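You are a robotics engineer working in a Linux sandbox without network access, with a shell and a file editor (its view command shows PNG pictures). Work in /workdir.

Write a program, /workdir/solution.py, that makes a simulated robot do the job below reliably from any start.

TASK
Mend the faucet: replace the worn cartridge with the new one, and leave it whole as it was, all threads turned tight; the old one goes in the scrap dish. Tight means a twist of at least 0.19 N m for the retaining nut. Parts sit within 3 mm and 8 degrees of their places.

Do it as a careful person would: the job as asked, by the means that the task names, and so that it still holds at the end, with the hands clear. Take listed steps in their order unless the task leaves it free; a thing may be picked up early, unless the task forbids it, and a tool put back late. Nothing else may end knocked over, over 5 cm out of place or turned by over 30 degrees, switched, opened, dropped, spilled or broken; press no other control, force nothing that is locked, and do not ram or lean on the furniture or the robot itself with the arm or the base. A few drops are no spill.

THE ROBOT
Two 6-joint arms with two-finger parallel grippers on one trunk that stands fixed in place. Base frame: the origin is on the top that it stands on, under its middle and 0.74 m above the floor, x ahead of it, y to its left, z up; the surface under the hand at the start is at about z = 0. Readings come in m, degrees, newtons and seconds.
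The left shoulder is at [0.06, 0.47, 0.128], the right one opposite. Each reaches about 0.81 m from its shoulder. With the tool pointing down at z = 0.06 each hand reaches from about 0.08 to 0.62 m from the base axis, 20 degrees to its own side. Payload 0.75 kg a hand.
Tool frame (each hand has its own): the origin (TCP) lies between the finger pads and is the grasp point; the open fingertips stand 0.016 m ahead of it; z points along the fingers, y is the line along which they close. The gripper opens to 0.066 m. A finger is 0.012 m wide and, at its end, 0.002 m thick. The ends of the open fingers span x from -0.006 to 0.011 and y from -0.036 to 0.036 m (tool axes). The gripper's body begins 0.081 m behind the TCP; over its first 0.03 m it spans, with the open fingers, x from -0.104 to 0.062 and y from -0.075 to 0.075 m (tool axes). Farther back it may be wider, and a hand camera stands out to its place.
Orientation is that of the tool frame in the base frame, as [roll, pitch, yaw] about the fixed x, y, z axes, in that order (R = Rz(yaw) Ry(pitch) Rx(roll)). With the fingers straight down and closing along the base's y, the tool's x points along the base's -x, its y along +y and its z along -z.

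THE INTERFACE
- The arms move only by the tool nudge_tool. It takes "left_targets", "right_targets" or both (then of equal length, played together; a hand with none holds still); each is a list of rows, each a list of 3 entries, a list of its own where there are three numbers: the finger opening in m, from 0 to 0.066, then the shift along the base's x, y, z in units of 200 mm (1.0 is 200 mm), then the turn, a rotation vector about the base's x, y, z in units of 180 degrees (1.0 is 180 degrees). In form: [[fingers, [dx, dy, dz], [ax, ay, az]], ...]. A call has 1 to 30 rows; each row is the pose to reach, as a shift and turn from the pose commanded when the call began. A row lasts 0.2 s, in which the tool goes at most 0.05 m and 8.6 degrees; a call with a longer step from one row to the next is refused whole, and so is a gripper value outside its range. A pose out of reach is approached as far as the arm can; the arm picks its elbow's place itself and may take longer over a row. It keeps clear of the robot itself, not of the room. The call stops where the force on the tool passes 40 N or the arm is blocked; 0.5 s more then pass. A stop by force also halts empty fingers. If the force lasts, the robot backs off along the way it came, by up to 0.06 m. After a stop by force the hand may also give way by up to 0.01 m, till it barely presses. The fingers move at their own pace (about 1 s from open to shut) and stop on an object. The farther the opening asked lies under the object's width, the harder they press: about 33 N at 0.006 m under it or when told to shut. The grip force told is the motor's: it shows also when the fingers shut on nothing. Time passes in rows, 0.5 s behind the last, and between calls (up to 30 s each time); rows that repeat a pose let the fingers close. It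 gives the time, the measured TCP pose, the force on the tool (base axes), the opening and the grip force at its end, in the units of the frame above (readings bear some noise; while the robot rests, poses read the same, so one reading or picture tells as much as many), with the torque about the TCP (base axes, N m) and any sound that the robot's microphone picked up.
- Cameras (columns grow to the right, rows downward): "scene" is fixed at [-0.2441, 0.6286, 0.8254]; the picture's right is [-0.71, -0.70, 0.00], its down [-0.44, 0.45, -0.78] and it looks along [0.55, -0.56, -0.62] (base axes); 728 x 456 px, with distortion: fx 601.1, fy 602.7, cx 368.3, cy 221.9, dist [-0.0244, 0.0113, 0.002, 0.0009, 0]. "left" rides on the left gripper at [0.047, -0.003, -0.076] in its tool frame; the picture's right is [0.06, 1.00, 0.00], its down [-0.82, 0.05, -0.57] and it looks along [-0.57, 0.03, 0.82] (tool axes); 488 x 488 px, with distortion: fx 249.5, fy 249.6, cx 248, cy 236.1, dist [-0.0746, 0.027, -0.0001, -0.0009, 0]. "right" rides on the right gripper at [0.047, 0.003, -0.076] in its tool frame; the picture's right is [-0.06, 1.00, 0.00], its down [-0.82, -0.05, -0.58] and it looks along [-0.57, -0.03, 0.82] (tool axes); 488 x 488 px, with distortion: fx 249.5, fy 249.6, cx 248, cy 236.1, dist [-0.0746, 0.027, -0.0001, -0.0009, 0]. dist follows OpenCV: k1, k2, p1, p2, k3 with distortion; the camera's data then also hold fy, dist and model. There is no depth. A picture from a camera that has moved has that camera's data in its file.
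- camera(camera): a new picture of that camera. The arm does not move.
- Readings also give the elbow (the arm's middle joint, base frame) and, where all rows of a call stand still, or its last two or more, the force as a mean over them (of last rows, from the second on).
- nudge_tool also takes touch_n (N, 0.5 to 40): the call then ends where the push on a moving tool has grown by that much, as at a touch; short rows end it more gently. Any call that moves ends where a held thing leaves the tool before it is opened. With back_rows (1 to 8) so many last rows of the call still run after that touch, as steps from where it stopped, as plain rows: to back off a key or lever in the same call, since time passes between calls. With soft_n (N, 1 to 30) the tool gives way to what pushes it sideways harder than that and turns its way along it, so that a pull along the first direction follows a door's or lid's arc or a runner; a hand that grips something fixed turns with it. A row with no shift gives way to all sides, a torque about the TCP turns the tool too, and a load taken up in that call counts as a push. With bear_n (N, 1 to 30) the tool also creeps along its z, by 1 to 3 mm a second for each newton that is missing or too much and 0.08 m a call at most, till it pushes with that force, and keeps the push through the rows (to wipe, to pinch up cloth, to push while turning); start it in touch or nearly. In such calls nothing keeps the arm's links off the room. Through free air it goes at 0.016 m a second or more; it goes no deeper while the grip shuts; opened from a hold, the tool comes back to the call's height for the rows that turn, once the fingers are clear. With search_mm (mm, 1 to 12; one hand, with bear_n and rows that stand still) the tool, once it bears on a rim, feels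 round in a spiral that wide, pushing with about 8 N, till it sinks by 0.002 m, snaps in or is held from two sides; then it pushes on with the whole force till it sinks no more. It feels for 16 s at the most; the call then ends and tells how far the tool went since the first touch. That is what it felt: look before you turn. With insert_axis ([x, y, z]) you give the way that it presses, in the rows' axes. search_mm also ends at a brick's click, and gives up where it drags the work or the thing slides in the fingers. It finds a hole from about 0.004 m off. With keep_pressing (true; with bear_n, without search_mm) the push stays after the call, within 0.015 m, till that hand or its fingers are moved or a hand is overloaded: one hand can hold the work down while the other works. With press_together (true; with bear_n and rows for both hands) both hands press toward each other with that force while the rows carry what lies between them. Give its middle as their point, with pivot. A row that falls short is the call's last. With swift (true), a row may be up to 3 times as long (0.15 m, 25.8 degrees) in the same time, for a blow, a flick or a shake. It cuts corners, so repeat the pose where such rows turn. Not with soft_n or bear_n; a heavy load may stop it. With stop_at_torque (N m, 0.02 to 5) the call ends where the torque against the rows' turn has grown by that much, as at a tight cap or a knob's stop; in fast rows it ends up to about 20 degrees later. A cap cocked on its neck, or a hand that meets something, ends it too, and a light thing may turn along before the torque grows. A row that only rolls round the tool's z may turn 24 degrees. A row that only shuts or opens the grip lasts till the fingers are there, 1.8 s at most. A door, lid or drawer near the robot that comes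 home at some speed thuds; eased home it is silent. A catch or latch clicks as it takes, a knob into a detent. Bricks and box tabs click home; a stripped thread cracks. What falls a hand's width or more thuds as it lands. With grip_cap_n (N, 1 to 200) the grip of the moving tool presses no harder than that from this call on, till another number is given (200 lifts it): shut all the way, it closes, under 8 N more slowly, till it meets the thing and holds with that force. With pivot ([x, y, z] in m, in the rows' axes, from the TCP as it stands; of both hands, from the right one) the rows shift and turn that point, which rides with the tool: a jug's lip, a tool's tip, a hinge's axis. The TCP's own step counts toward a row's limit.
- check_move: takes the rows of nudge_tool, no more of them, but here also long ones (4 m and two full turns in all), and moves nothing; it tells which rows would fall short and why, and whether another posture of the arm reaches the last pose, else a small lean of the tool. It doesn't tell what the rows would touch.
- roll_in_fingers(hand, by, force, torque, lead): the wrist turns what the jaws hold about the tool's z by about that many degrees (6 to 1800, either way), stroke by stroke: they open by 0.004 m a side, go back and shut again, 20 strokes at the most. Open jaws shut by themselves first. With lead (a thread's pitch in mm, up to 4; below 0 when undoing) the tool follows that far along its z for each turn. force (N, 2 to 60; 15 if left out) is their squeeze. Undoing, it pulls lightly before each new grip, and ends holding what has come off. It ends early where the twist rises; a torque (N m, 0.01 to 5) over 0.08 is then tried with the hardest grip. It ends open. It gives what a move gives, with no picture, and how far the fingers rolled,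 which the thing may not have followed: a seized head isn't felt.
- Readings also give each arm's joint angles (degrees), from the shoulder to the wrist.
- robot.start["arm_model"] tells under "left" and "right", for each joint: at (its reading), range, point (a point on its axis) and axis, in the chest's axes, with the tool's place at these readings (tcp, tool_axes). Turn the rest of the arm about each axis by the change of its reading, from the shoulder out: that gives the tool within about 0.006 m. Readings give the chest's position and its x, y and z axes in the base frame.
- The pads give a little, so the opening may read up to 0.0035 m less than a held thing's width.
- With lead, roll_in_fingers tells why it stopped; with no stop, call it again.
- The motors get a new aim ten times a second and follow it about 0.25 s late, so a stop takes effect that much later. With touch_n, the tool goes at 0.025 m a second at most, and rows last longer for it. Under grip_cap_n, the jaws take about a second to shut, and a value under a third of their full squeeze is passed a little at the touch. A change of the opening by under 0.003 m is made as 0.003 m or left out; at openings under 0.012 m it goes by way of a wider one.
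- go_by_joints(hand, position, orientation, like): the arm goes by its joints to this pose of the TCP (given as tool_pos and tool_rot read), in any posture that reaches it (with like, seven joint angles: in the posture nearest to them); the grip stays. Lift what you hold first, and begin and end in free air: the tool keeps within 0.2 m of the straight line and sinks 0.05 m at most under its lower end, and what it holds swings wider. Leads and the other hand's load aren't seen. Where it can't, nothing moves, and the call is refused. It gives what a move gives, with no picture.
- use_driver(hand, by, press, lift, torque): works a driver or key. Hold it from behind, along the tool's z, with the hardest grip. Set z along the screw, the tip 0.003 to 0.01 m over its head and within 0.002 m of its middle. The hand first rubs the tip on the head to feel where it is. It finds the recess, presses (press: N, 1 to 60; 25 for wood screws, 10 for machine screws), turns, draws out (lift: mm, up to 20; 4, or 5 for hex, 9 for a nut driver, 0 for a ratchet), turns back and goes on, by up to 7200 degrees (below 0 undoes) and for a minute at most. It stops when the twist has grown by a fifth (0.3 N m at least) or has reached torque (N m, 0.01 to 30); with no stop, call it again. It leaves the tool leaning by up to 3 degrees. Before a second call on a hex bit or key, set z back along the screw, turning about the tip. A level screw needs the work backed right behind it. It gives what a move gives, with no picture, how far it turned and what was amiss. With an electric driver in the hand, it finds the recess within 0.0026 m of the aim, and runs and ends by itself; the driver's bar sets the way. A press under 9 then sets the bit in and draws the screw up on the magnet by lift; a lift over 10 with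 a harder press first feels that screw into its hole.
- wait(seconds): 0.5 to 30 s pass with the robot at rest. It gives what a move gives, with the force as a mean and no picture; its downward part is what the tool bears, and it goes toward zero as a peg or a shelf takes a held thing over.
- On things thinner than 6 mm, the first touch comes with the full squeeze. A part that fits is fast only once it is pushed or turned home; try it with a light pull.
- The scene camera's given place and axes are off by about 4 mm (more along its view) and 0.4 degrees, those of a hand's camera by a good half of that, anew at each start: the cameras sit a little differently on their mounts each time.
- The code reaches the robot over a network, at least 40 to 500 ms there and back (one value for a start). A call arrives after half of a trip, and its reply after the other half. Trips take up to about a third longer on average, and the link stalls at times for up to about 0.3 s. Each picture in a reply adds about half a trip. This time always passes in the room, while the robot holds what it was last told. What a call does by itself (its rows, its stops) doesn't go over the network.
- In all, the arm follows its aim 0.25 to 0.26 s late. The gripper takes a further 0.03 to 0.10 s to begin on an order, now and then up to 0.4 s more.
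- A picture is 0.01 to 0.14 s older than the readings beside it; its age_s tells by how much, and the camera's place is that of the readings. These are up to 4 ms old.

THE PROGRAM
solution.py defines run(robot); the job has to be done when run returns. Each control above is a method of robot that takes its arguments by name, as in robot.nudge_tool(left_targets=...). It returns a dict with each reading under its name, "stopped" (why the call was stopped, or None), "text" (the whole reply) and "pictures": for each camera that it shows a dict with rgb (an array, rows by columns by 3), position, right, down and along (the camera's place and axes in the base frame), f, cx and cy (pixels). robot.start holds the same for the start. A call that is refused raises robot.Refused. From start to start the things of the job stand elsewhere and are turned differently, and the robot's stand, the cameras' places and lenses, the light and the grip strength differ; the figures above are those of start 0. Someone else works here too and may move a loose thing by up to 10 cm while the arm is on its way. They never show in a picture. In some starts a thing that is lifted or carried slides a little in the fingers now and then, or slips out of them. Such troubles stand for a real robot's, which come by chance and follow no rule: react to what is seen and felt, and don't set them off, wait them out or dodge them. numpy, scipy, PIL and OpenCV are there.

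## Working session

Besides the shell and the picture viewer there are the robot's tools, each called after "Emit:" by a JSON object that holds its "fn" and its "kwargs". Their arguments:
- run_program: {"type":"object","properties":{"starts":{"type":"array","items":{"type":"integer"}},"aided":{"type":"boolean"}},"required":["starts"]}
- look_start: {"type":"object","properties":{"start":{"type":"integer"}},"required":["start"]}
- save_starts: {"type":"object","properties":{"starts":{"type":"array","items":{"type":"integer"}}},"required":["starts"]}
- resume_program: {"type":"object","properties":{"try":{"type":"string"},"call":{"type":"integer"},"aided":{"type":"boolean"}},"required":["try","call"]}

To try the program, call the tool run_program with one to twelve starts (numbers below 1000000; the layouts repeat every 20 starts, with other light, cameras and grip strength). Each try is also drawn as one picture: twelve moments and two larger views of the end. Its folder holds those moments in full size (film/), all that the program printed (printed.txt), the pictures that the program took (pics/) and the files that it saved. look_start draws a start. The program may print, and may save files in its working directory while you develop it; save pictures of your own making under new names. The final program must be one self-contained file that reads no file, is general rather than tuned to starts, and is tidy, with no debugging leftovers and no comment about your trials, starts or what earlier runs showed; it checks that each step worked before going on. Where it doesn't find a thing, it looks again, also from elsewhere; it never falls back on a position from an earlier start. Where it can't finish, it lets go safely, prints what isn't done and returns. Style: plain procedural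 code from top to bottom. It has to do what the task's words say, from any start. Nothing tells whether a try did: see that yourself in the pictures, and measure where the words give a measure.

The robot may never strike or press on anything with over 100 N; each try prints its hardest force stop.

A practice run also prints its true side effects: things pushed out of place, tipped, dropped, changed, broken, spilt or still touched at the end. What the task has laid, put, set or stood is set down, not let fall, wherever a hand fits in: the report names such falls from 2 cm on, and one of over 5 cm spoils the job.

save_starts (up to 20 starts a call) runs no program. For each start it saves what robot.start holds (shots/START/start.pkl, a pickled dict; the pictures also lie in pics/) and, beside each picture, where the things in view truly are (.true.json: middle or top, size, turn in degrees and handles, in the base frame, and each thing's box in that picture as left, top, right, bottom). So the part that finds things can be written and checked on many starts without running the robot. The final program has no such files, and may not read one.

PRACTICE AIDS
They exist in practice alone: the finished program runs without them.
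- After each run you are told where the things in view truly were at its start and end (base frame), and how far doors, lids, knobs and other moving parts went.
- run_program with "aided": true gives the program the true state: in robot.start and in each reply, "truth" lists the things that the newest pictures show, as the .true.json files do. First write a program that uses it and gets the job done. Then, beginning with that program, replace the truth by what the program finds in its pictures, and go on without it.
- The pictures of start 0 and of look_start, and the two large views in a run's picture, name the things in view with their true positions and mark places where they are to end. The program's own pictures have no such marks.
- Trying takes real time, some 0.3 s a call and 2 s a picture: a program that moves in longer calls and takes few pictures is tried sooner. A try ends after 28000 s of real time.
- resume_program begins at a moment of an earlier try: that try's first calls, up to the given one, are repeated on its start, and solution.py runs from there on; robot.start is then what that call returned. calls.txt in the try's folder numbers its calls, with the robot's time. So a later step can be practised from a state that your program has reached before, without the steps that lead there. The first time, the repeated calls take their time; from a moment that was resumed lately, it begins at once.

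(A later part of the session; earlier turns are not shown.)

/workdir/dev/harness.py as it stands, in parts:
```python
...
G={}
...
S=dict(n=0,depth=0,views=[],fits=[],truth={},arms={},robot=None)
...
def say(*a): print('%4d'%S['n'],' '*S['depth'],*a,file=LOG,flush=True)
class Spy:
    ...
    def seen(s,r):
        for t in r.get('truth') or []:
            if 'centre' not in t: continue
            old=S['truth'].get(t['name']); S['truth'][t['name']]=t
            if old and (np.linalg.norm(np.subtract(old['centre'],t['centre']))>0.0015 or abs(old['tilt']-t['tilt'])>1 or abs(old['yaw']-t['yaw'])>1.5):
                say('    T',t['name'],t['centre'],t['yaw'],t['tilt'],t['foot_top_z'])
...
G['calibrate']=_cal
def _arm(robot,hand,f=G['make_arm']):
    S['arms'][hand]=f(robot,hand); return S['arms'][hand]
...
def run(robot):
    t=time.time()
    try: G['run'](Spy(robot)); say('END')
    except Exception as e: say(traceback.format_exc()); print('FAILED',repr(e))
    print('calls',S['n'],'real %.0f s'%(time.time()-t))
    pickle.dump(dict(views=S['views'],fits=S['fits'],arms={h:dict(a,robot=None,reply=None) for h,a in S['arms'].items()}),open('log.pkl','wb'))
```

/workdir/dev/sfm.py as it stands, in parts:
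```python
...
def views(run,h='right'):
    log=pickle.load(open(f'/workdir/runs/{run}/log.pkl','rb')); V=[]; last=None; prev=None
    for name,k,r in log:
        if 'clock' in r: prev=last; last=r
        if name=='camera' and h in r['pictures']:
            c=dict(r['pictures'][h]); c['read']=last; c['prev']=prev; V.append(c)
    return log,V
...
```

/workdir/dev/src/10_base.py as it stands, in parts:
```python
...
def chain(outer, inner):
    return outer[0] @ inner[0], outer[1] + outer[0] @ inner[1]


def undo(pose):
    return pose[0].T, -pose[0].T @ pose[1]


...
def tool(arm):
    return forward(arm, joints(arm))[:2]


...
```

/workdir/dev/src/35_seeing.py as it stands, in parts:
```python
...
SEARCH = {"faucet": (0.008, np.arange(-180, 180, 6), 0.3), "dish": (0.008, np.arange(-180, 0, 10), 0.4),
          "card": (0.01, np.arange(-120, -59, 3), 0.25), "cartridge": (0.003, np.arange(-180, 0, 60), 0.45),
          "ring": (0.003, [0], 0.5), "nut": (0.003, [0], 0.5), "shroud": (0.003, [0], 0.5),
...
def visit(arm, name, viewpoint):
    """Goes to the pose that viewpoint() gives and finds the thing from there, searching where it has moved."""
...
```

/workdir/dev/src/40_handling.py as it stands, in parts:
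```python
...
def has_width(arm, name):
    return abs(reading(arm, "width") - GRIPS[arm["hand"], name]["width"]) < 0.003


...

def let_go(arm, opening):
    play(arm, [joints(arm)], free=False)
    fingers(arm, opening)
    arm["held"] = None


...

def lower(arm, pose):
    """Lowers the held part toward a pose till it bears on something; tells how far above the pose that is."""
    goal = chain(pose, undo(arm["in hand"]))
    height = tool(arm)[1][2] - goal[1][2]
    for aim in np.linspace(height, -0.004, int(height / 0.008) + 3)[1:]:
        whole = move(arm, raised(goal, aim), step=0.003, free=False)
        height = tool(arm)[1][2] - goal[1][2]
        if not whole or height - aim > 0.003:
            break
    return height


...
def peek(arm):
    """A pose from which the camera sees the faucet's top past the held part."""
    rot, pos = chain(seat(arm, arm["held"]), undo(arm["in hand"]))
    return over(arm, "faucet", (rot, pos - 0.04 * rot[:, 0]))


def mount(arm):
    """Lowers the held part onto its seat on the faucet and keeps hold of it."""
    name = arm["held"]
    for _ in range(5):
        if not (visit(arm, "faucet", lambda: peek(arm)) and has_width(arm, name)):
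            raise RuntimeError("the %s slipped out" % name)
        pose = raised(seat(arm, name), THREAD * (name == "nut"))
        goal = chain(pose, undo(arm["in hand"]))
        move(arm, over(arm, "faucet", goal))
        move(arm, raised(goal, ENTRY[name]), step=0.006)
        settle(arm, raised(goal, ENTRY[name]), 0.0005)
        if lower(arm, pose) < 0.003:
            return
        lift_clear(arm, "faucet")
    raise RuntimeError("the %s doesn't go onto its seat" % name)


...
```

View /workdir/v/a.png

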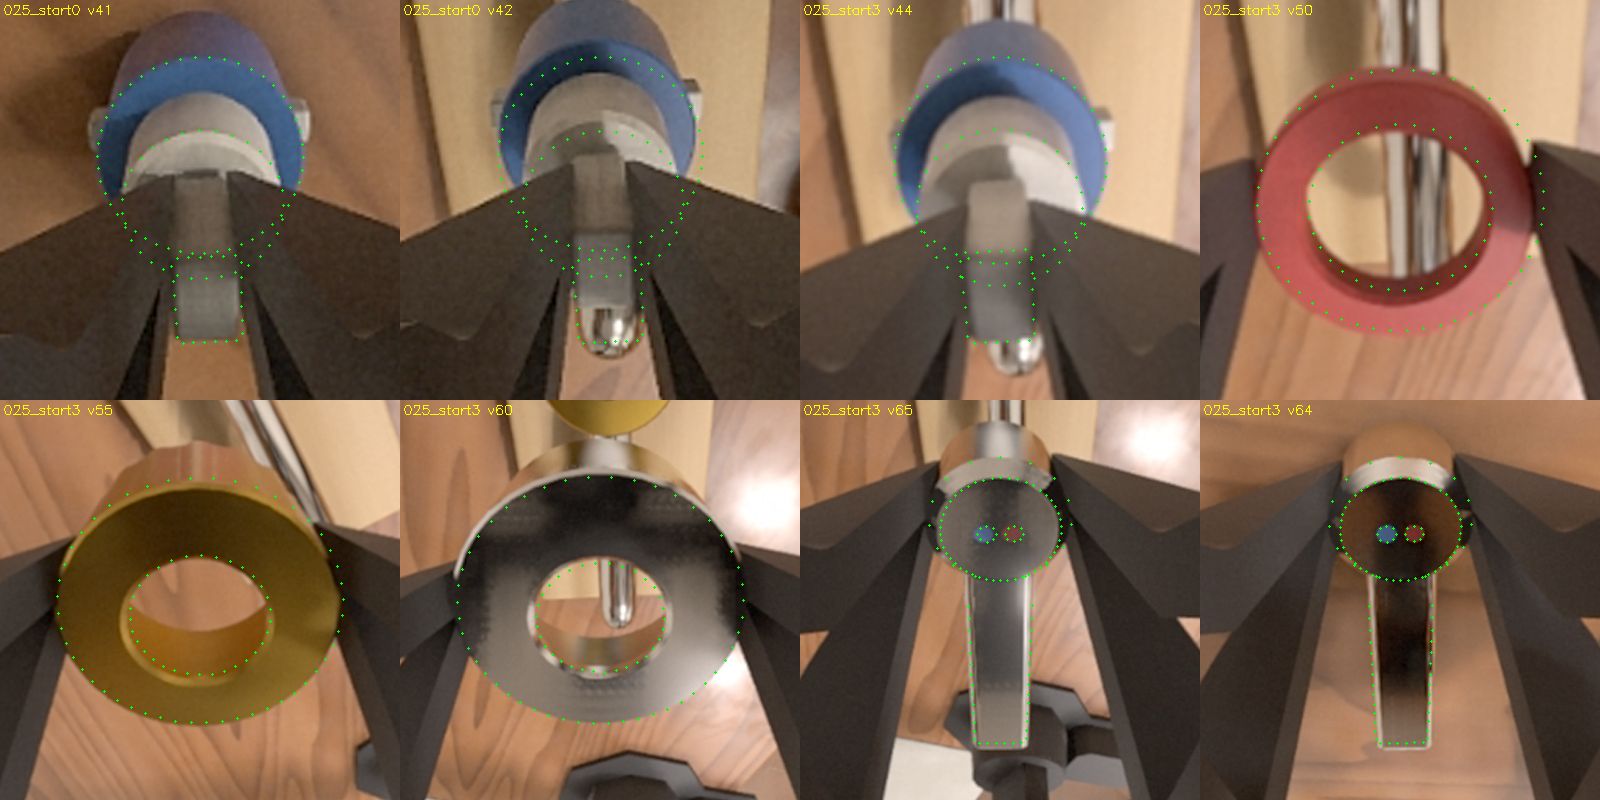

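```bash
cd /workdir; python3 - <<'E'
p='/workdir/dev/src/40_handling.py'; s=open(p).read()
s=s.replace('''def let_go(''','''def check_grip(arm, view):
    """Measures anew how the held part sits in the fingers, in which it may have slid."""
    hand, name = tool(arm), arm["held"]
    pose, score = fit([view], EDGES[name], chain(hand, arm["in hand"]), [0.002, 0.001, 0.004, 0, 0, 0.02 * (name == "handle")], hand[0])
    if score > 0.3:
        arm["in hand"] = chain(undo(hand), pose)


def let_go(''')
s=s.replace('''def lower(arm, pose):
    """Lowers the held part toward a pose till it bears on something; tells how far above the pose that is."""''','''def lower(arm, pose, press):
    """Lowers the held part toward a pose till the arm trails by press; tells how far above the pose that is."""''')
s=s.replace("np.linspace(height, -0.004, int(height / 0.008) + 3)","np.linspace(height, -press - 0.001, int(height / 0.008) + 3)").replace("height - aim > 0.003","height - aim > press")
s=s.replace("    lower(arm, pose)\n","    lower(arm, pose, 0.003)\n").replace("if lower(arm, pose) < 0.003:","if lower(arm, pose, 0.005) < 0.003:")
s=s.replace('''        if not (visit(arm, "faucet", lambda: peek(arm)) and has_width(arm, name)):
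            raise RuntimeError("the %s slipped out" % name)
''','''        views = visit(arm, "faucet", lambda: peek(arm))
        if not (views and has_width(arm, name)):
            raise RuntimeError("the %s slipped out" % name)
        check_grip(arm, views[0])
''')
open(p,'w').write(s)
p='/workdir/dev/src/35_seeing.py'; s=open(p).read()
s=s.replace("np.arange(-180, 0, 60), 0.45","np.arange(-165, 0, 30), 0.45")
open(p,'w').write(s)
p='/workdir/dev/harness.py'; s=open(p).read()
s=s.replace('''            if old and (np.linalg''','''            a=[a for a in S['arms'].values() if a['held'] and a['held'] in t['name'] and a['hand']+'_tool_pos' in r and np.linalg.norm(np.subtract(r[a['hand']+'_tool_pos'],t['centre']))<0.085]
            if a:
                a=a[0]; h=a['hand']; R,p=G['forward'](a,G['inverse'](a,G['read_pose'](r,h),np.radians(r[h+'_joint angles'])[G['JOINTS']])+a['offset'])[:2]
                tl=np.degrees(np.arccos(min(1,(R@a['in hand'][0])[2,2]))); now=np.array([(p[2]-t['centre'][2])*1000,abs(t['tilt']-tl)]); last=S.get('rel')
                if tl<4 and (last is None or last[0]!=t['name'] or abs(now-last[1]).max()>2.2):
                    say('    H',t['name'],'below TCP %.1f'%now[0],'tilt',t['tilt'],'z',t['foot_top_z'][0],'w %.1f'%(1000*r[h+'_width']),'SLID' if last and last[0]==t['name'] else ''); S['rel']=t['name'],now
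                continue
            if old and (np.linalg''')
s=s.replace('''def _arm(''','''def _go(arm,*a,f=G['let_go']):
    S['rel']=None; return f(arm,*a)
G['let_go']=_go
def _arm(''')
s=s.replace("say('END')","say('END'); [say('  F',t['name'],t['centre'],t['yaw'],t['tilt'],t['foot_top_z']) for t in S['truth'].values()]")
open(p,'w').write(s)
E
```

```text
(no output)
```

Emit:
{"fn": "run_program", "kwargs": {"starts": [1,2,4,5,6,7,8,9,10,11,12,13], "aided": true}}

```text
start 1: the program ran to its end; ended at 786 s after 424 calls; force stops 0; side effects: none; picture: runs/026_start1/film.png
truly, at the start (base frame, m): faucet body middle [0.2, -0.093, 0.065], turned -45.0 degrees; new cartridge middle [0.275, 0.202, 0.042], turned -104.0 degrees; chrome shroud middle [0.236, -0.128, 0.143], turned -45.0 degrees; faucet handle middle [0.215, -0.108, 0.189], turned -45.0 degrees; worn cartridge middle [0.236, -0.128, 0.147], turned -45.0 degrees; scrap dish top [0.263, -0.327, 0.004], turned -77.0 degrees; scrap dish middle [0.263, -0.327, 0.014], turned -77.0 degrees
truly, at the end (base frame, m): faucet body middle [0.199, -0.095, 0.065], turned -46.0 degrees; new cartridge middle [0.235, -0.131, 0.147], turned -46.0 degrees; chrome shroud middle [0.235, -0.131, 0.143], turned -45.0 degrees; faucet handle middle [0.214, -0.111, 0.189], turned -45.0 degrees; worn cartridge middle [0.272, -0.325, 0.046], turned -145.0 degrees; scrap dish top [0.263, -0.327, 0.004], turned -77.0 degrees; scrap dish middle [0.263, -0.327, 0.014], turned -77.0 degrees
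calls 424 real 1158 s

start 2: the program ran to its end; ended at 818 s after 408 calls; force stops 0; side effects: none; picture: runs/026_start2/film.png
truly, at the start (base frame, m): faucet body middle [0.144, -0.015, 0.065], turned -83.0 degrees; new cartridge middle [0.242, 0.255, 0.042], turned -90.0 degrees; chrome shroud middle [0.15, -0.064, 0.143], turned -83.0 degrees; faucet handle middle [0.147, -0.036, 0.189], turned -83.0 degrees; worn cartridge middle [0.15, -0.064, 0.147], turned -83.0 degrees; scrap dish top [0.259, -0.313, 0.004], turned -73.0 degrees; scrap dish middle [0.259, -0.313, 0.014], turned -73.0 degrees
truly, at the end (base frame, m): faucet body middle [0.144, -0.016, 0.065], turned -84.0 degrees; new cartridge middle [0.149, -0.066, 0.147], turned -84.0 degrees; chrome shroud middle [0.149, -0.066, 0.143], turned -83.0 degrees; faucet handle middle [0.146, -0.037, 0.189], turned -84.0 degrees; worn cartridge middle [0.262, -0.313, 0.046], turned -142.0 degrees; scrap dish top [0.259, -0.313, 0.004], turned -73.0 degrees; scrap dish middle [0.259, -0.313, 0.014], turned -73.0 degrees
calls 408 real 1221 s

start 4: the program ran to its end; ended at 402 s after 213 calls; force stops 0; side effects: mixer cartridge is still touched; picture: runs/026_start4/film.png
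truly, at the start (base frame, m): faucet body middle [0.224, 0.029, 0.065], turned -162.0 degrees; new cartridge middle [0.253, 0.204, 0.042], turned -69.0 degrees; chrome shroud middle [0.177, 0.014, 0.143], turned -162.0 degrees; faucet handle middle [0.204, 0.022, 0.189], turned -162.0 degrees; worn cartridge middle [0.177, 0.014, 0.147], turned -162.0 degrees; scrap dish top [0.282, -0.329, 0.004], turned -91.0 degrees; faucet leaflet middle [0.515, -0.004, 0.133], turned -88.0 degrees; scrap dish middle [0.282, -0.329, 0.014], turned -91.0 degrees
truly, at the end (base frame, m): faucet body middle [0.224, 0.029, 0.065], turned -162.0 degrees; new cartridge middle [0.253, 0.204, 0.071], turned -69.0 degrees; pressure ring middle [0.47, -0.414, 0.004], turned 128.0 degrees; chrome shroud middle [0.106, -0.157, 0.017], turned -157.0 degrees; retaining nut middle [0.429, -0.334, 0.017], turned -65.0 degrees; faucet handle middle [0.218, -0.13, 0.019], turned -114.0 degrees; worn cartridge middle [0.283, -0.33, 0.046], turned -147.0 degrees; scrap dish top [0.282, -0.329, 0.004], turned -91.0 degrees; scrap dish middle [0.282, -0.329, 0.014], turned -91.0 degrees; faucet leaflet middle [0.515, -0.004, 0.133], turned -88.0 degrees
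FAILED RuntimeError('there is no room to hand the cartridge over')
calls 213 real 912 s

start 5: the program ran to its end; ended at 764 s after 404 calls; force stops 0; side effects: none; picture: runs/026_start5/film.png
truly, at the start (base frame, m): faucet body middle [0.2, -0.072, 0.065], turned -69.0 degrees; new cartridge middle [0.281, 0.153, 0.042], turned -69.0 degrees; chrome shroud middle [0.219, -0.118, 0.143], turned -69.0 degrees; faucet handle middle [0.208, -0.091, 0.189], turned -69.0 degrees; scrap dish top [0.259, -0.388, 0.004], turned -70.0 degrees; scrap dish middle [0.259, -0.388, 0.014], turned -70.0 degrees; faucet leaflet middle [0.49, -0.059, 0.133], turned -95.0 degrees
truly, at the end (base frame, m): faucet body middle [0.199, -0.074, 0.065], turned -69.0 degrees; new cartridge middle [0.217, -0.121, 0.147], turned -70.0 degrees; chrome shroud middle [0.217, -0.121, 0.143], turned -69.0 degrees; faucet handle middle [0.207, -0.094, 0.189], turned -70.0 degrees; worn cartridge middle [0.261, -0.388, 0.046], turned -158.0 degrees; scrap dish top [0.259, -0.388, 0.004], turned -70.0 degrees; scrap dish middle [0.259, -0.388, 0.014], turned -70.0 degrees
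calls 404 real 1168 s

start 6: the program ran to its end; ended at 957 s after 400 calls; force stops 0; side effects: none; picture: runs/026_start6/film.png
truly, at the start (base frame, m): faucet body middle [0.164, -0.033, 0.065], turned -105.0 degrees; new cartridge middle [0.307, 0.22, 0.042], turned -75.0 degrees; chrome shroud middle [0.151, -0.081, 0.143], turned -105.0 degrees; faucet handle middle [0.158, -0.053, 0.189], turned -105.0 degrees; scrap dish top [0.312, -0.345, 0.004], turned -109.0 degrees; scrap dish middle [0.312, -0.345, 0.014], turned -109.0 degrees
truly, at the end (base frame, m): faucet body middle [0.162, -0.037, 0.065], turned -103.0 degrees; new cartridge middle [0.15, -0.086, 0.147], turned -104.0 degrees; chrome shroud middle [0.15, -0.086, 0.143], turned -102.0 degrees; faucet handle middle [0.157, -0.058, 0.189], turned -104.0 degrees; worn cartridge middle [0.314, -0.346, 0.046], turned -155.0 degrees; scrap dish top [0.312, -0.345, 0.004], turned -109.0 degrees; scrap dish middle [0.312, -0.345, 0.014], turned -109.0 degrees
calls 400 real 1226 s

start 7: the simulator could not run this start; take another

start 8: the simulator could not run this start; take another

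start 9: the simulator could not run this start; take another

start 10: the program did not end by itself; ended at 358 s after 184 calls; force stops 0; side effects: none; picture: runs/026_start10/film.png
truly, at the start (base frame, m): faucet body middle [0.214, -0.06, 0.065], turned -58.0 degrees; new cartridge middle [0.244, 0.16, 0.042], turned -89.0 degrees; chrome shroud middle [0.241, -0.103, 0.143], turned -58.0 degrees; faucet handle middle [0.225, -0.078, 0.189], turned -58.0 degrees; scrap dish top [0.261, -0.351, 0.004], turned -94.0 degrees; scrap dish middle [0.261, -0.351, 0.014], turned -94.0 degrees; faucet leaflet middle [0.485, -0.092, 0.133], turned -97.0 degrees
truly, at the end (base frame, m): faucet body middle [0.213, -0.062, 0.065], turned -59.0 degrees; new cartridge middle [0.244, 0.16, 0.042], turned -89.0 degrees; pressure ring middle [0.497, -0.455, 0.004], turned 106.0 degrees; chrome shroud middle [0.395, -0.417, 0.017], turned -178.0 degrees; retaining nut middle [0.277, -0.498, 0.017], turned 85.0 degrees; faucet handle middle [0.102, -0.15, 0.019], turned -98.0 degrees; worn cartridge middle [0.262, -0.351, 0.046], turned -150.0 degrees; scrap dish top [0.261, -0.351, 0.004], turned -94.0 degrees; scrap dish middle [0.261, -0.351, 0.014], turned -94.0 degrees; faucet leaflet middle [0.485, -0.092, 0.133], turned -97.0 degrees

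start 11: the simulator could not run this start; take another

start 12: the simulator could not run this start; take another

start 13: the program ran to its end; ended at 910 s after 440 calls; force stops 0; side effects: none; picture: runs/026_start13/film.png
truly, at the start (base frame, m): faucet body middle [0.173, 0.032, 0.065], turned -71.0 degrees; new cartridge middle [0.265, 0.231, 0.042], turned -61.0 degrees; chrome shroud middle [0.189, -0.016, 0.143], turned -71.0 degrees; faucet handle middle [0.18, 0.012, 0.189], turned -71.0 degrees; worn cartridge middle [0.189, -0.016, 0.147], turned -71.0 degrees; scrap dish top [0.266, -0.305, 0.004], turned -109.0 degrees; scrap dish middle [0.266, -0.305, 0.014], turned -109.0 degrees; faucet leaflet middle [0.496, -0.04, 0.133], turned -93.0 degrees
truly, at the end (base frame, m): faucet body middle [0.173, 0.031, 0.065], turned -71.0 degrees; new cartridge middle [0.189, -0.017, 0.147], turned -72.0 degrees; chrome shroud middle [0.189, -0.018, 0.143], turned -70.0 degrees; faucet handle middle [0.18, 0.011, 0.189], turned -71.0 degrees; worn cartridge middle [0.267, -0.306, 0.046], turned -142.0 degrees; scrap dish top [0.266, -0.305, 0.004], turned -109.0 degrees; scrap dish middle [0.266, -0.305, 0.014], turned -109.0 degrees
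calls 440 real 1276 s
```

```bash
cd /workdir; for d in runs/026_*; do echo "== $d"; grep "SLID\|STOP\|search(" $d/log.txt | grep -v "torque grew" | cut -c1-170; done
```

```text
== runs/026_start1
 237       H new cartridge below TCP 35.6 tilt 0 z 0.026 w 7.0 SLID
 311       H retaining nut below TCP 8.4 tilt 0 z 0.127 w 65.9 SLID
 332       H retaining nut below TCP 5.7 tilt 0 z 0.125 w 65.9 SLID
== runs/026_start10
== runs/026_start11
  34        H faucet handle below TCP 9.4 tilt 1 z 0.213 w 28.7 SLID
  54        H chrome shroud below TCP 10.0 tilt 0 z 0.03 w 58.0 SLID
== runs/026_start12
== runs/026_start13
 227       H new cartridge below TCP 42.0 tilt 1 z 0.022 w 7.0 SLID
 249   search(ring) right
 309       H retaining nut below TCP 13.3 tilt 0 z 0.127 w 66.1 SLID
 311       H retaining nut below TCP 7.4 tilt 0 z 0.127 w 66.1 SLID
 331       H retaining nut below TCP 9.7 tilt 0 z 0.124 w 66.1 SLID
== runs/026_start2
 125        H retaining nut below TCP 5.9 tilt 1 z 0.006 w 49.6 SLID
 142        H pressure ring below TCP 11.5 tilt 1 z 0.211 w 37.4 SLID
 222       H new cartridge below TCP 35.3 tilt 0 z 0.03 w 7.1 SLID
 249       H pressure ring below TCP 15.2 tilt 0 z 0.212 w 37.4 SLID
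 282       H retaining nut below TCP 8.9 tilt 0 z 0.151 w 49.6 SLID
 285       H retaining nut below TCP 8.6 tilt 5 z 0.131 w 49.6 SLID
 286       H retaining nut below TCP 8.3 tilt 9 z 0.128 w 49.6 SLID
 290       H retaining nut below TCP 12.0 tilt 7 z 0.199 w 49.6 SLID
 296       H retaining nut below TCP 12.8 tilt 0 z 0.129 w 49.6 SLID
 316       H retaining nut below TCP 16.1 tilt 0 z 0.127 w 65.6 SLID
 321       H retaining nut below TCP 18.5 tilt 0 z 0.126 w 65.6 SLID
 326       H retaining nut below TCP 20.9 tilt 0 z 0.125 w 65.6 SLID
 330       H retaining nut below TCP 23.1 tilt 0 z 0.125 w 65.6 SLID
 335       H retaining nut below TCP 26.1 tilt 0 z 0.124 w 66.0 SLID
 339       H retaining nut below TCP 28.4 tilt 0 z 0.123 w 49.6 SLID
 344       H retaining nut below TCP 32.3 tilt 0 z 0.123 w 66.0 SLID
 364       H chrome shroud below TCP 7.4 tilt 1 z 0.154 w 58.1 SLID
== runs/026_start4
== runs/026_start5
  32        H faucet handle below TCP 7.1 tilt 2 z 0.217 w 27.6 SLID
  52        H chrome shroud below TCP 11.8 tilt 2 z 0.204 w 58.0 SLID
 122        H retaining nut below TCP 13.6 tilt 0 z 0.204 w 49.6 SLID
 223       H new cartridge below TCP 40.8 tilt 1 z 0.024 w 7.1 SLID
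 225       H new cartridge below TCP 38.3 tilt 1 z 0.148 w 7.1 SLID
 284       H retaining nut below TCP 9.1 tilt 0 z 0.212 w 49.6 SLID
 303       H retaining nut below TCP 12.9 tilt 0 z 0.127 w 65.7 SLID
 306       H retaining nut below TCP 10.4 tilt 0 z 0.126 w 49.6 SLID
 336       H retaining nut below TCP 7.9 tilt 0 z 0.123 w 49.6 SLID
 357       H chrome shroud below TCP 8.9 tilt 2 z 0.21 w 58.0 SLID
 385       H faucet handle below TCP 3.9 tilt 1 z 0.212 w 27.9 SLID
== runs/026_start6
 227       H new cartridge below TCP 40.5 tilt 1 z 0.026 w 7.0 SLID
 298       H retaining nut below TCP 5.9 tilt 0 z 0.127 w 50.2 SLID
 306       H retaining nut below TCP 8.3 tilt 0 z 0.125 w 50.2 SLID
== runs/026_start7
== runs/026_start8
== runs/026_start9
  57        H chrome shroud below TCP 7.2 tilt 0 z 0.0 w 66.0 SLID
 124        H retaining nut below TCP 9.9 tilt 0 z 0.0 w 65.7 SLID
 137        H pressure ring below TCP 13.9 tilt 0 z 0.218 w 37.4 SLID
 160        H worn cartridge below TCP 34.9 tilt 0 z 0.017 w 7.2 SLID
```

```bash
cd /workdir; free -m | head -2; for s in 5 2; do echo == $s; grep " H \|mount()\|pick(\|lower(" runs/026_start$s/log.txt | sed 's/lower(.*) ->/lower/' | cut -c1-120 | grep -v "w 6[56]" | head -70; done
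```

```text
               total        used        free      shared  buff/cache   available
Mem:            3984         357        3429          13         420        3626
== 5
  21  pick(handle) right
  30       H faucet handle below TCP 3.1 tilt 0 z 0.208 w 27.6 
  32        H faucet handle below TCP 7.1 tilt 2 z 0.217 w 27.6 SLID
  36    lower 0.002906 [ 379.4 -360.    25.6] y-161.0 t[0.2 0.2] F[-4.3 -2.6 20.9] Mz -0.10 w 27.9
  37        H faucet handle below TCP 6.7 tilt 0 z 0.0 w 27.6 
  39  pick(shroud) right
  51       H chrome shroud below TCP 7.1 tilt 1 z 0.21 w 58.0 
  52        H chrome shroud below TCP 11.8 tilt 2 z 0.204 w 58.0 SLID
  57    lower 0.001811 [ 441.8 -440.9   28.4] y124.8 t[ 0.6 -0.3] F[-1.3 -1.  14.3] Mz -0.02 w 58.0
  58        H chrome shroud below TCP 11.4 tilt 0 z 0.0 w 58.0 
  60  pick(nut) right
 121       H retaining nut below TCP 10.3 tilt 1 z 0.208 w 49.6 
 122        H retaining nut below TCP 13.6 tilt 0 z 0.204 w 49.6 SLID
 126    lower 0.002898 [ 380.6 -500.5   29.5] y-125.4 t[ 0.8 -0.1] F[-6.6  1.7 19.9] Mz 0.03 w 49.6
 127        H retaining nut below TCP 12.6 tilt 0 z 0.0 w 49.6 
 129  pick(ring) right
 139       H pressure ring below TCP 17.2 tilt 0 z 0.21 w 37.8 
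 144    lower 0.0001945 [ 300.4 -239.5   22.1] y-136.3 t[0.6 0.1] F[-1.2 -2.8 15.2] Mz -0.01 w 37.8
 145        H pressure ring below TCP 18.1 tilt 0 z 0.0 w 37.8 
 147  pick(cartridge) right
 157       H worn cartridge below TCP 39.9 tilt 1 z 0.149 w 7.1 
 166    lower 0.0002847 [ 262.6 -381.9   86.8] y-156.6 t[-0.2  0.3] F[-4.1 -1.5 18.2] Mz -0.04 w 7.1
 167        H worn cartridge below TCP 41.2 tilt 1 z 0.004 w 7.1 
 191   pick(cartridge) left
 201        H new cartridge below TCP 20.5 tilt 0 z 0.03 w 22.6 
 208    lower -0.0009216 [319.    1.9  63. ] y118.9 t[ 16.1 -29.4] F[ 0.4 -0.1  4.5] Mz 0.01 w 22.6
 209        H new cartridge below TCP 20.9 tilt 1 z 0.0 w 22.6 
 213  pick(cartridge) right
 223       H new cartridge below TCP 40.8 tilt 1 z 0.024 w 7.1 SLID
 223  mount() right
 225       H new cartridge below TCP 38.3 tilt 1 z 0.148 w 7.1 SLID
 238   lower -0.002054 [ 212.6 -115.3  186.2] y-68.5 t[-0.2 -0.4] F[ 1.8  4.1 11.5] Mz 0.06 w 7.1
 239       H new cartridge below TCP 39.2 tilt 1 z 0.105 w 7.1 
 242  pick(ring) right
 253       H pressure ring below TCP 17.1 tilt 0 z 0.03 w 37.8 
 253  mount() right
 267   lower 6.504e-06 [ 212.2 -114.1  164.6] y-68.6 t[-0.1  0.7] F[ 0.4  1.5 14.2] Mz -0.06 w 37.8
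 268       H pressure ring below TCP 15.7 tilt 0 z 0.145 w 37.8 
 271  pick(nut) right
 282       H retaining nut below TCP 13.0 tilt 0 z 0.029 w 49.6 
 282  mount() right
 284       H retaining nut below TCP 9.1 tilt 0 z 0.212 w 49.6 SLID
 297   lower -5.401e-06 [ 212.8 -115.9  153.3] y-68.3 t[0.6 0.5] F[ 1.1  3.2 12.4] Mz -0.11 w 49.6
 306       H retaining nut below TCP 10.4 tilt 0 z 0.126 w 49.6 SLID
 336       H retaining nut below TCP 7.9 tilt 0 z 0.123 w 49.6 SLID
 341       H retaining nut below TCP 7.7 tilt 0 z 0.123 w 49.6 
 344  pick(shroud) right
 355       H chrome shroud below TCP 13.0 tilt 0 z 0.029 w 58.0 
 355  mount() right
 357       H chrome shroud below TCP 8.9 tilt 2 z 0.21 w 58.0 SLID
 368   lower -0.0001684 [ 212.  -115.4  151.9] y-68.4 t[0.4 0.8] F[ 1.6  5.  10.5] Mz 0.04 w 58.0
 369       H chrome shroud below TCP 7.8 tilt 0 z 0.126 w 58.0 
 372  pick(handle) right
 383       H faucet handle below TCP 7.7 tilt 1 z 0.03 w 27.9 
 383  mount() right
 385       H faucet handle below TCP 3.9 tilt 1 z 0.212 w 27.9 SLID
 394   lower 0.002002 [ 212.2 -115.8  194. ] y-68.4 t[-0.   0.3] F[ 1.1  1.9 12.5] Mz 0.02 w 27.9
 399       H faucet handle below TCP 3.9 tilt 0 z 0.169 w 27.9 
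== 2
  21  pick(handle) right
  34       H faucet handle below TCP 1.3 tilt 0 z 0.208 w 27.9 
  41    lower -0.001167 [ 400.1 -339.1   19. ] y-159.1 t[-0.2  0.4] F[ 1.   1.8 12.2] Mz -0.01 w 27.9
  42        H faucet handle below TCP 0.3 tilt 0 z 0.0 w 27.9 
  44  pick(shroud) right
  54       H chrome shroud below TCP 6.3 tilt 0 z 0.21 w 58.1 
  59    lower -0.002019 [ 320.  -440.    21.6] y126.5 t[ 0.1 -0. ] F[-1.3 -0.4 13.5] Mz 0.05 w 58.1
  60        H chrome shroud below TCP 4.8 tilt 0 z 0.0 w 58.1 
  62  pick(nut) right
 120       H retaining nut below TCP 8.3 tilt 0 z 0.207 w 49.6 
 125        H retaining nut below TCP 5.9 tilt 1 z 0.006 w 49.6 SLID
 127    lower -0.002003 [ 480.2 -398.4   23.3] y129.4 t[ 0.6 -0.4] F[ 1.2 -0.2  6.2] Mz -0.09 w 49.6
 128        H retaining nut below TCP 6.3 tilt 0 z 0.0 w 49.6 
 130  pick(ring) right
 141       H pressure ring below TCP 14.0 tilt 0 z 0.211 w 37.7 
 142        H pressure ring below TCP 11.5 tilt 1 z 0.211 w 37.4 SLID
 147    lower -0.002086 [ 459.4 -498.8   15.7] y-124.4 t[-0.3  0.2] F[-1.7  0.5  6.3] Mz -0.05 w 37.4
 148        H pressure ring below TCP 11.7 tilt 0 z 0.0 w 37.4 
 150  pick(cartridge) right
 160       H worn cartridge below TCP 37.6 tilt 0 z 0.15 w 7.1 
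 168    lower -0.001607 [ 259.  -315.4   82.8] y-142.0 t[0.3 0.2] F[ 0.8 -0.2 12.5] Mz 0.05 w 7.1
 169        H worn cartridge below TCP 37.0 tilt 0 z 0.004 w 7.1 
 193   pick(cartridge) left
 204        H new cartridge below TCP 23.6 tilt 0 z 0.03 w 22.4 
 208    lower 0.0006574 [297.6  41.7  65.5] y119.1 t[ 16.4 -29.1] F[-1.8 -0.7  7.9] Mz 0.00 w 22.4
 209        H new cartridge below TCP 23.6 tilt 0 z 0.0 w 22.4 
 213  pick(cartridge) right
 222       H new cartridge below TCP 35.3 tilt 0 z 0.03 w 7.1 SLID
 222  mount() right
 232   lower -0.001873 [148.8 -67.4 182. ] y-84.1 t[-0.2  0.1] F[ 1.4  5.3 10.3] Mz -0.01 w 7.1
 233       H new cartridge below TCP 35.1 tilt 0 z 0.105 w 7.1 
 236  pick(ring) right
 246       H pressure ring below TCP 12.8 tilt 0 z 0.029 w 37.4 
 246  mount() right
 249       H pressure ring below TCP 15.2 tilt 0 z 0.212 w 37.4 SLID
 260   lower 1.457e-05 [148.5 -65.  163.9] y-84.5 t[0.2 1.5] F[ 0.6  2.7 12.7] Mz -0.06 w 37.4
 261       H pressure ring below TCP 15.0 tilt 0 z 0.145 w 37.4 
 264  pick(nut) right
 275       H retaining nut below TCP 6.4 tilt 1 z 0.026 w 50.0 
 275  mount() right
 282       H retaining nut below TCP 8.9 tilt 0 z 0.151 w 49.6 SLID
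 285       H retaining nut below TCP 8.6 tilt 5 z 0.131 w 49.6 SLID
 286       H retaining nut below TCP 8.3 tilt 9 z 0.128 w 49.6 SLID
 286   lower 0.004115 [148.5 -67.2 157.3] y-84.1 t[0.2 1.7] F[ 0.7  3.9 14.7] Mz 0.13 w 49.6
 290       H retaining nut below TCP 12.0 tilt 7 z 0.199 w 49.6 SLID
 296       H retaining nut below TCP 12.8 tilt 0 z 0.129 w 49.6 SLID
 296   lower 0.009534 [148.8 -62.8 158.8] y-83.1 t[-0.   0.9] F[ 1.1  4.7 12.2] Mz 0.00 w 49.6
 311   lower -0.0001178 [148.8 -66.6 157.1] y-83.2 t[-0.2  0.7] F[ 1.8  4.  11. ] Mz 0.21 w 49.6
 339       H retaining nut below TCP 28.4 tilt 0 z 0.123 w 49.6 SLID
 343       H retaining nut below TCP 28.6 tilt 0 z 0.123 w 49.6 
 346  pick(shroud) right
 356       H chrome shroud below TCP 5.0 tilt 0 z 0.03 w 58.1 
 356  mount() right
 364       H chrome shroud below TCP 7.4 tilt 1 z 0.154 w 58.1 SLID
 369   lower 0.0004897 [148.6 -66.1 150.4] y-83.6 t[0.2 1. ] F[-0.1  2.2  5.7] Mz -0.13 w 58.1
 370       H chrome shroud below TCP 6.5 tilt 1 z 0.126 w 58.1 
 373  pick(handle) right
 383       H faucet handle below TCP 3.7 tilt 1 z 0.027 w 28.6 
 383  mount() right
 399   lower 0.002658 [148.8 -67.4 194. ] y-84.8 t[0.1 1.5] F[ 0.5  4.  14.4] Mz -0.05 w 28.6
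 403       H faucet handle below TCP 3.8 tilt 0 z 0.169 w 28.6 
```

```bash
cd /workdir; sed -n '/pick(cartridge) right/,$p' runs/026_start13/log.txt | sed -n '/pick(ring)/,/mount/p' | cut -c1-160; grep -h "T .*ring" runs/026_start13/log.txt | head; sed -n '/tighten/,/leave_m/p' runs/026_start2/log.txt | cut -c1-170 | grep -v "fingers(0.0" | head -30
```

```text
 246  pick(ring) right
 248   travel([ 280.3 -459.7   52.4] y-117.7 t[0. 0.]) -> True [ 280.1 -459.9   52.4] y-117.8 t[-0.1  0. ] F[ 0.5 -1.6  3.8] Mz 0.07 w 60.0
 249       T pressure ring [0.321, -0.516, 0.004] -118.0 0 [0.0, 0.008]
 249     fit#42 v[44] 80 0.10 [ 274.9 -453.4    4.6] y-117.7 t[0. 0.] d [-5.4  6.3  0. ] -0.0
 249   search(ring) right
 251    travel([ 280.3 -459.7  260. ] y-137.3 t[0. 0.]) -> True [ 280.3 -458.6  260.2] y-137.0 t[0.3 0.1] F[ 3.5 -0.9  0.5] Mz 0.07 w 60.0
 253    travel([ 280.3 -459.7  260. ] y152.7 t[0. 0.]) -> True [ 281.  -459.3  258.8] y152.6 t[-0.3 -0. ] F[-2.  -0.5 -4.1] Mz 0.09 w 60.0
 255    travel([ 280.3 -459.7  260. ] y82.7 t[0. 0.]) -> True [ 280.4 -459.1  261. ] y82.7 t[0.3 0.1] F[4.9 1.  4.2] Mz 0.08 w 60.0
 256      scan#43 v[45, 46, 47] 40 1.02 [ 326.2 -514.4    4.6] y0.0 t[0. 0.] 0.4s
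 259   travel([ 326.2 -514.4   52.4] y-30.0 t[0. 0.]) -> True [ 327.4 -514.    53.5] y-29.8 t[0.3 0.1] F[ 1.8 -0.3  4. ] Mz -0.14 w 60.0
 260     fit#44 v[48] 80 1.01 [ 327.7 -515.8    4.6] y0.0 t[0. 0.] d [ 1.5 -1.4  0. ] 0.0
 263     fit#45 v[48, 49] 80 1.04 [ 327.1 -515.6    2.5] y0.0 t[0. 0.] d [-0.6  0.2 -2.1] 0.0
 264   settle([ 327.1 -515.6   20.3] y-30.0 t[0. 0.]) ->  [ 326.6 -515.7   20. ] y-29.9 t[-0.4  0.1] F[-3.5  0.   1.1] Mz 0.16 w 60.0
 265   fingers(0) -> 0.0377 [ 326.8 -515.7   20. ] y-30.0 t[-0.4  0.1] F[-3.8  0.2  0.4] Mz 0.02 w 37.7
 266     fit#46 v[50] 80 1.02 [ 327.1 -515.6    2.5] y0.0 t[0. 0.] d [ 0. -0.  0.] 0.0
 267       H pressure ring below TCP 15.8 tilt 0 z 0.03 w 37.7 
 267   lift_clear(table) -> True [ 326.8 -515.8   49.8] y-30.0 t[-0.5 -0. ] F[-0.9 -1.  -6.5] Mz 0.01 w 37.7
 267  mount() right
 249       T pressure ring [0.321, -0.516, 0.004] -118.0 0 [0.0, 0.008]
 311  tighten() right
 312   roll(-0.4363) -> True [148.7 -66.1 157. ] y-79.3 t[-0.3  0.9] F[-1.2  2.8  5.2] Mz -0.88 w 49.6
 313   roll(2.705) -> True [149.3 -68.9 156.2] y102.5 t[-0.3 -0. ] F[-1.6 -6.1  2.6] Mz 0.12 w 49.6
 316       H retaining nut below TCP 16.1 tilt 0 z 0.127 w 65.6 SLID
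 316   roll(-0.4363) -> True [149.8 -67.8 160.1] y-78.4 t[-0.2  0.1] F[ 0.2  2.6 -0.6] Mz -0.15 w 65.6
 316   settle([149.  -67.5 151. ] y-78.4 t[0. 0.]) ->  [149.8 -67.8 160.1] y-78.4 t[-0.2  0.1] F[ 0.2  2.6 -0.6] Mz -0.15 w 65.6
 317   fingers(0) -> 0.0496 [148.8 -67.5 160.2] y-77.8 t[-0.4  0.2] F[-0.8 -0.8  0.8] Mz -0.05 w 49.6
 318   roll(2.705) -> True [149.  -67.5 159.6] y102.4 t[-0.4 -0.1] F[-0.9 -2.   1.8] Mz 0.20 w 49.6
 321       H retaining nut below TCP 18.5 tilt 0 z 0.126 w 65.6 SLID
 321   roll(-0.4363) -> True [149.7 -67.  161.5] y-78.3 t[-0.3  0.1] F[0.8 4.6 1. ] Mz -0.11 w 65.6
 321   settle([148.9 -67.5 150.3] y-78.3 t[0. 0.]) ->  [149.7 -67.  161.5] y-78.3 t[-0.3  0.1] F[0.8 4.6 1. ] Mz -0.11 w 65.6
 322   fingers(0) -> 0.0496 [148.7 -66.2 161.3] y-77.9 t[-0.4  0.3] F[ 0.6  5.7 -0.5] Mz 0.00 w 49.6
 323   roll(2.705) -> True [149.  -68.7 160.9] y102.4 t[-0.5 -0.5] F[-1.5 -7.8 -0.3] Mz 0.14 w 49.6
 326       H retaining nut below TCP 20.9 tilt 0 z 0.125 w 65.6 SLID
 326   roll(-0.4363) -> True [149.4 -69.5 162.9] y-78.1 t[-0.5 -0.8] F[-0.3 -0.2 -2.1] Mz -0.12 w 65.6
 326   settle([148.8 -67.5 149.5] y-78.1 t[0. 0.]) ->  [149.4 -69.5 162.9] y-78.1 t[-0.5 -0.8] F[-0.3 -0.2 -2.1] Mz -0.12 w 65.6
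 327   fingers(0) -> 0.0496 [149.4 -69.3 163. ] y-77.8 t[-0.6 -0.7] F[-0.3  0.1 -0.1] Mz -0.14 w 49.6
 328   roll(2.705) -> True [148.6 -65.8 162.2] y102.7 t[-0.5 -0.4] F[-0.1  1.   0.4] Mz 0.17 w 49.6
 330       H retaining nut below TCP 23.1 tilt 0 z 0.125 w 65.6 SLID
 331   roll(-0.4363) -> True [148.5 -64.6 165.1] y-77.9 t[-0.6 -0.2] F[-0.4  0.3 -1.1] Mz -0.10 w 65.6
 331   settle([149.  -67.6 148.8] y-77.9 t[0. 0.]) ->  [148.5 -64.6 165.1] y-77.9 t[-0.6 -0.2] F[-0.4  0.3 -1.1] Mz -0.10 w 65.6
 332   fingers(0) -> 0.05 [148.5 -65.1 165.2] y-77.7 t[-0.7 -0.4] F[-1.9 -4.5  0.5] Mz -0.11 w 50.0
 333   roll(2.705) -> True [149.6 -69.1 165.3] y102.0 t[-0.8 -1.5] F[-2.  -9.8  2.7] Mz 0.20 w 49.6
 335       H retaining nut below TCP 26.1 tilt 0 z 0.124 w 66.0 SLID
 336   roll(-0.4363) -> True [149.4 -68.5 167.9] y-78.5 t[-0.9 -1.4] F[0.4 4.9 0.1] Mz -0.14 w 66.0
 336   settle([149.  -67.1 148. ] y-78.5 t[0. 0.]) ->  [149.4 -68.5 167.9] y-78.5 t[-0.9 -1.4] F[0.4 4.9 0.1] Mz -0.14 w 66.0
 337   fingers(0) -> 0.0496 [149.8 -69.2 167.9] y-77.9 t[-0.9 -1.6] F[-2.  -3.6 -0.3] Mz -0.09 w 49.6
 338       STOP stopped in row 26 (right hand): the torque grew by the amount asked; the commanded pose is now the measured one
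 338   roll(2.705) -> False [148.7 -65.2 168.3] y104.0 t[-1.  -1.2] F[0.3 4.  2.8] Mz -0.46 w 49.6
 339       H retaining nut below TCP 28.4 tilt 0 z 0.123 w 49.6 SLID
```

```bash
cd /workdir; grep calibrate runs/026_*/log.txt | cut -c6-140; sed -n '/^ 264  pick(nut)/,/tighten/p' runs/026_start2/log.txt | cut -c1-170 | grep -v "fingers(0.0\|] 48 "
```

```text
026_start1/log.txt:  21     calibrate (667, 108) [ 0.  -0.1  0.2  2.2  2.1  4.3] [ 0.1 -1.3 -0.7] table -0.4
026_start1/log.txt: 205      calibrate (654, 197) [ 0.   0.5 -0.3 -5.7 -2.  -0.4] [ 1.4  1.  -2.2] table -2.8
026_start10/log.txt:  21     calibrate (1391, 337) [ 0.   0.3 -0.2 -1.2 -0.4  0.8] [ 0.9 -1.3 -2.5] table 0.2
026_start10/log.txt: 184      calibrate (875, 362) [ 0.  -0.1  0.1 -1.7  1.4  1.7] [-3.   0.3  0.6] table 0.4
026_start11/log.txt:  21     calibrate (971, 474) [ 0.  -0.8  0.1  1.3 -1.5  4.7] [ 0.8  1.8 -0.9] table 4.9
026_start11/log.txt: 189      calibrate (913, 386) [ 0.  -0.1  0.1  0.5  0.4  1.3] [ 1.1  0.5 -0.8] table 0.9
026_start12/log.txt:  21     calibrate (860, 372) [ 0.   0.1 -0.2  0.8 -2.6  0.7] [0.7 3.7 1.7] table 1.8
026_start12/log.txt: 189      calibrate (1281, 549) [ 0.   0.1  0.1 -3.7 -2.1 -4.2] [-0.8  0.5  1. ] table -0.3
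026_start13/log.txt:  21     calibrate (877, 118) [ 0.  -0.4 -0.1  0.  -1.5  0.4] [-0.1  0.4 -1.5] table 4.6
026_start13/log.txt: 192      calibrate (1102, 352) [ 0.  -0.2  0.1 -4.7  0.3  2.7] [-0.2  1.8 -2.2] table 1.7
026_start2/log.txt:  21     calibrate (1411, 598) [ 0.   0.1  0.1 -1.3  1.   2. ] [ 0.8 -1.3 -2.8] table 1.3
026_start2/log.txt: 193      calibrate (1435, 678) [ 0.   0.1 -0.3 -4.6  0.1 -1.2] [0.  0.5 0.2] table 0.6
026_start4/log.txt:  21     calibrate (820, 250) [ 0.  -0.3 -0.  -1.9  3.2  0.3] [ 3.5 -0.7 -0.4] table 3.4
026_start4/log.txt: 204      calibrate (894, 240) [ 0.  -0.3 -0.1 -1.4  1.4 -5.2] [-2.9 -0.3  3.4] table 2.5
026_start5/log.txt:  21     calibrate (1268, 561) [ 0.  -0.8 -0.6  3.4  0.2  0.8] [ 1.  -0.1 -0.3] table 3.1
026_start5/log.txt: 191      calibrate (1253, 439) [ 0.  -0.  -0.1  1.5 -0.5  0.5] [-1.8 -1.4  4. ] table -1.0
026_start6/log.txt:  21     calibrate (1197, 447) [ 0.  -0.6  0.4  0.5 -1.8  0.2] [-0.6 -0.5  2.4] table 3.4
026_start6/log.txt: 193      calibrate (835, 163) [ 0.   0.2 -0.  -3.9 -0.6  3.5] [ 1.4  0.2 -1.2] table 0.4
026_start7/log.txt:  21     calibrate (1138, 374) [ 0.   0.1  0.1 -0.2  1.   2.4] [-1.   1.1  0.6] table -2.3
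026_start7/log.txt: 197      calibrate (879, 242) [ 0.   0.3 -0.  -1.4 -0.1 -1.4] [ 0.2 -0.9  0.9] table -2.3
026_start8/log.txt:  21     calibrate (1052, 276) [ 0.   0.  -0.2  1.4 -0.6 -3.9] [-0.5  2.3  0.1] table 0.7
026_start8/log.txt: 197      calibrate (638, 144) [ 0.  -0.1 -0.1 -1.4  2.2 -2.1] [ 1.7  0.2 -1.1] table 2.5
026_start9/log.txt:  21     calibrate (742, 104) [ 0.  -0.2  0.  -3.1  1.   3.4] [-3.8  1.1 -1.2] table 5.4
026_start9/log.txt: 187      calibrate (991, 547) [ 0.   0.3 -0.7 -1.8 -1.2 -2.7] [0.6 3.2 0.7] table -0.4
 264  pick(nut) right
 267   travel([ 480.5 -399.8   72.3] y123.8 t[0. 0.]) -> True [ 482.2 -398.1   73.1] y123.9 t[-0.  -0.1] F[1.4 0.4 3.1] Mz -0.10 w 65.6
 268     fit#50 v[49] 80 1.15 [ 480.8 -397.9    1.3] y123.8 t[0. 0.] d [0.3 1.9 0. ] -0.0
 271     fit#51 v[49, 50] 80 1.19 [ 481.1 -398.2    0. ] y123.8 t[0. 0.] d [ 0.3 -0.3 -1.2] -0.0
 272   settle([ 481.1 -398.2   23. ] y123.8 t[0. 0.]) ->  [ 481.4 -398.    23.3] y123.9 t[ 0.2 -0. ] F[0.  0.1 1.3] Mz 0.00 w 65.6
 273   fingers(0) -> 0.05 [ 481.5 -398.1   23.1] y124.0 t[ 0.2 -0.1] F[-2.  -0.4  3.1] Mz -0.05 w 50.0
 274     fit#52 v[51] 80 1.23 [ 482.3 -398.1   -0.1] y123.8 t[0. 0.] d [ 1.2  0.1 -0.1] -0.0
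 275       H retaining nut below TCP 6.4 tilt 1 z 0.026 w 50.0 
 275   lift_clear(table) -> True [ 479.6 -399.2   49.4] y124.0 t[-0.4 -0.3] F[ 0.2 -1.3 -7.2] Mz 0.05 w 50.0
 275  mount() right
 278   travel([145.2 -27.  235.4] y-83.7 t[-0.2  0.2]) -> True [145.8 -27.9 232.4] y-83.5 t[-0.3 -0.3] F[ 2.8 15.   2.9] Mz -0.04 w 49.6
 279     fit#54 v[52] 136 1.09 [149.1 -66.9   1.2] y-84.4 t[0. 0.] d [ 0.2 -0.6  0. ] -0.0
 279     fit#55 v[52] 80 1.00 [146.  -26.7 207.9] y-83.7 t[0.1 0.5] d [ 0.9  1.  -1.3] -0.0
 281   settle([148.8 -68.3 183.2] y-84.2 t[-0.2  0.2], 0.0005) ->  [148.7 -68.2 183.2] y-84.2 t[-0.1  0.3] F[0.6 2.7 2.2] Mz -0.01 w 49.6
 282       H retaining nut below TCP 8.9 tilt 0 z 0.151 w 49.6 SLID
 285       H retaining nut below TCP 8.6 tilt 5 z 0.131 w 49.6 SLID
 286       H retaining nut below TCP 8.3 tilt 9 z 0.128 w 49.6 SLID
 286   lower([149.1 -66.9 128.8] y-84.4 t[0. 0.], 0.005) -> 0.004115 [148.5 -67.2 157.3] y-84.1 t[0.2 1.7] F[ 0.7  3.9 14.7] Mz 0.13 w 49.6
 287   lift_clear(faucet) -> True [148.8 -68.  236.2] y-84.1 t[0.2 1.7] F[-0.7 -6.5 -6.8] Mz 0.07 w 49.6
 288   travel([144.8 -28.5 236.7] y-84.2 t[-0.2  0.2]) -> True [143.8 -30.8 237.6] y-84.4 t[-0.2  0.4] F[ -1.6 -13.   -8.6] Mz 0.15 w 49.6
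 289     fit#57 v[53] 136 1.01 [149.3 -66.9   1.2] y-83.4 t[0. 0.] d [ 0.3 -0.   0. ] -0.0
 289     fit#58 v[53] 80 0.69 [144.5 -32.4 217.2] y-84.6 t[ 0.  -0.2] d [ 0.4 -3.2  4. ] -0.0
 290       H retaining nut below TCP 12.0 tilt 7 z 0.199 w 49.6 SLID
 291       T pressure ring [0.149, -0.064, 0.149] -71.0 0 [0.145, 0.153]
 292   settle([148.6 -65.2 179.2] y-83.2 t[-0.2  0.2], 0.0005) ->  [148.7 -65.  178.7] y-83.0 t[-0.2  0.2] F[0.8 4.4 1.1] Mz -0.03 w 49.6
 296       T new cartridge [0.149, -0.063, 0.148] -83.0 5 [0.105, 0.192]
 296       T pressure ring [0.149, -0.063, 0.15] -71.0 5 [0.144, 0.156]
 296       H retaining nut below TCP 12.8 tilt 0 z 0.129 w 49.6 SLID
 296   lower([149.3 -66.9 128.8] y-83.4 t[0. 0.], 0.005) -> 0.009534 [148.8 -62.8 158.8] y-83.1 t[-0.   0.9] F[ 1.1  4.7 12.2] Mz 0.00 w 49.6
 297       T new cartridge [0.149, -0.066, 0.147] -84.0 0 [0.105, 0.189]
 297       T pressure ring [0.149, -0.065, 0.149] -72.0 0 [0.145, 0.153]
 297   lift_clear(faucet) -> True [149.3 -63.4 232.3] y-83.1 t[-0.1  0.7] F[-2.4 -9.7 -5. ] Mz 0.00 w 49.6
 298   travel([143.9 -25.5 232.8] y-83.2 t[-0.2  0.2]) -> True [143.6 -26.1 234.7] y-83.1 t[-0.1  0.5] F[ -1.2 -11.2  -7.5] Mz 0.15 w 49.6
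 299     fit#60 v[54] 136 1.12 [149.3 -67.2   1.2] y-83.3 t[0. 0.] d [-0.  -0.3  0. ] -0.0
 299     fit#61 v[54] 80 1.05 [144.6 -25.2 206.3] y-83.3 t[-0.  -0.3] d [ 0.2  2.5 -8. ] -0.0
 306   settle([148.4 -67.9 187.2] y-83.1 t[-0.2  0.2], 0.0005) ->  [148.1 -66.4 186.7] y-82.8 t[-0.3  0.6] F[ 0.9  2.2 -1. ] Mz 0.05 w 49.6
 311   lower([149.3 -67.2 128.8] y-83.3 t[0. 0.], 0.005) -> -0.0001178 [148.8 -66.6 157.1] y-83.2 t[-0.2  0.7] F[ 1.8  4.  11. ] Mz 0.21 w 49.6
 311  tighten() right
```

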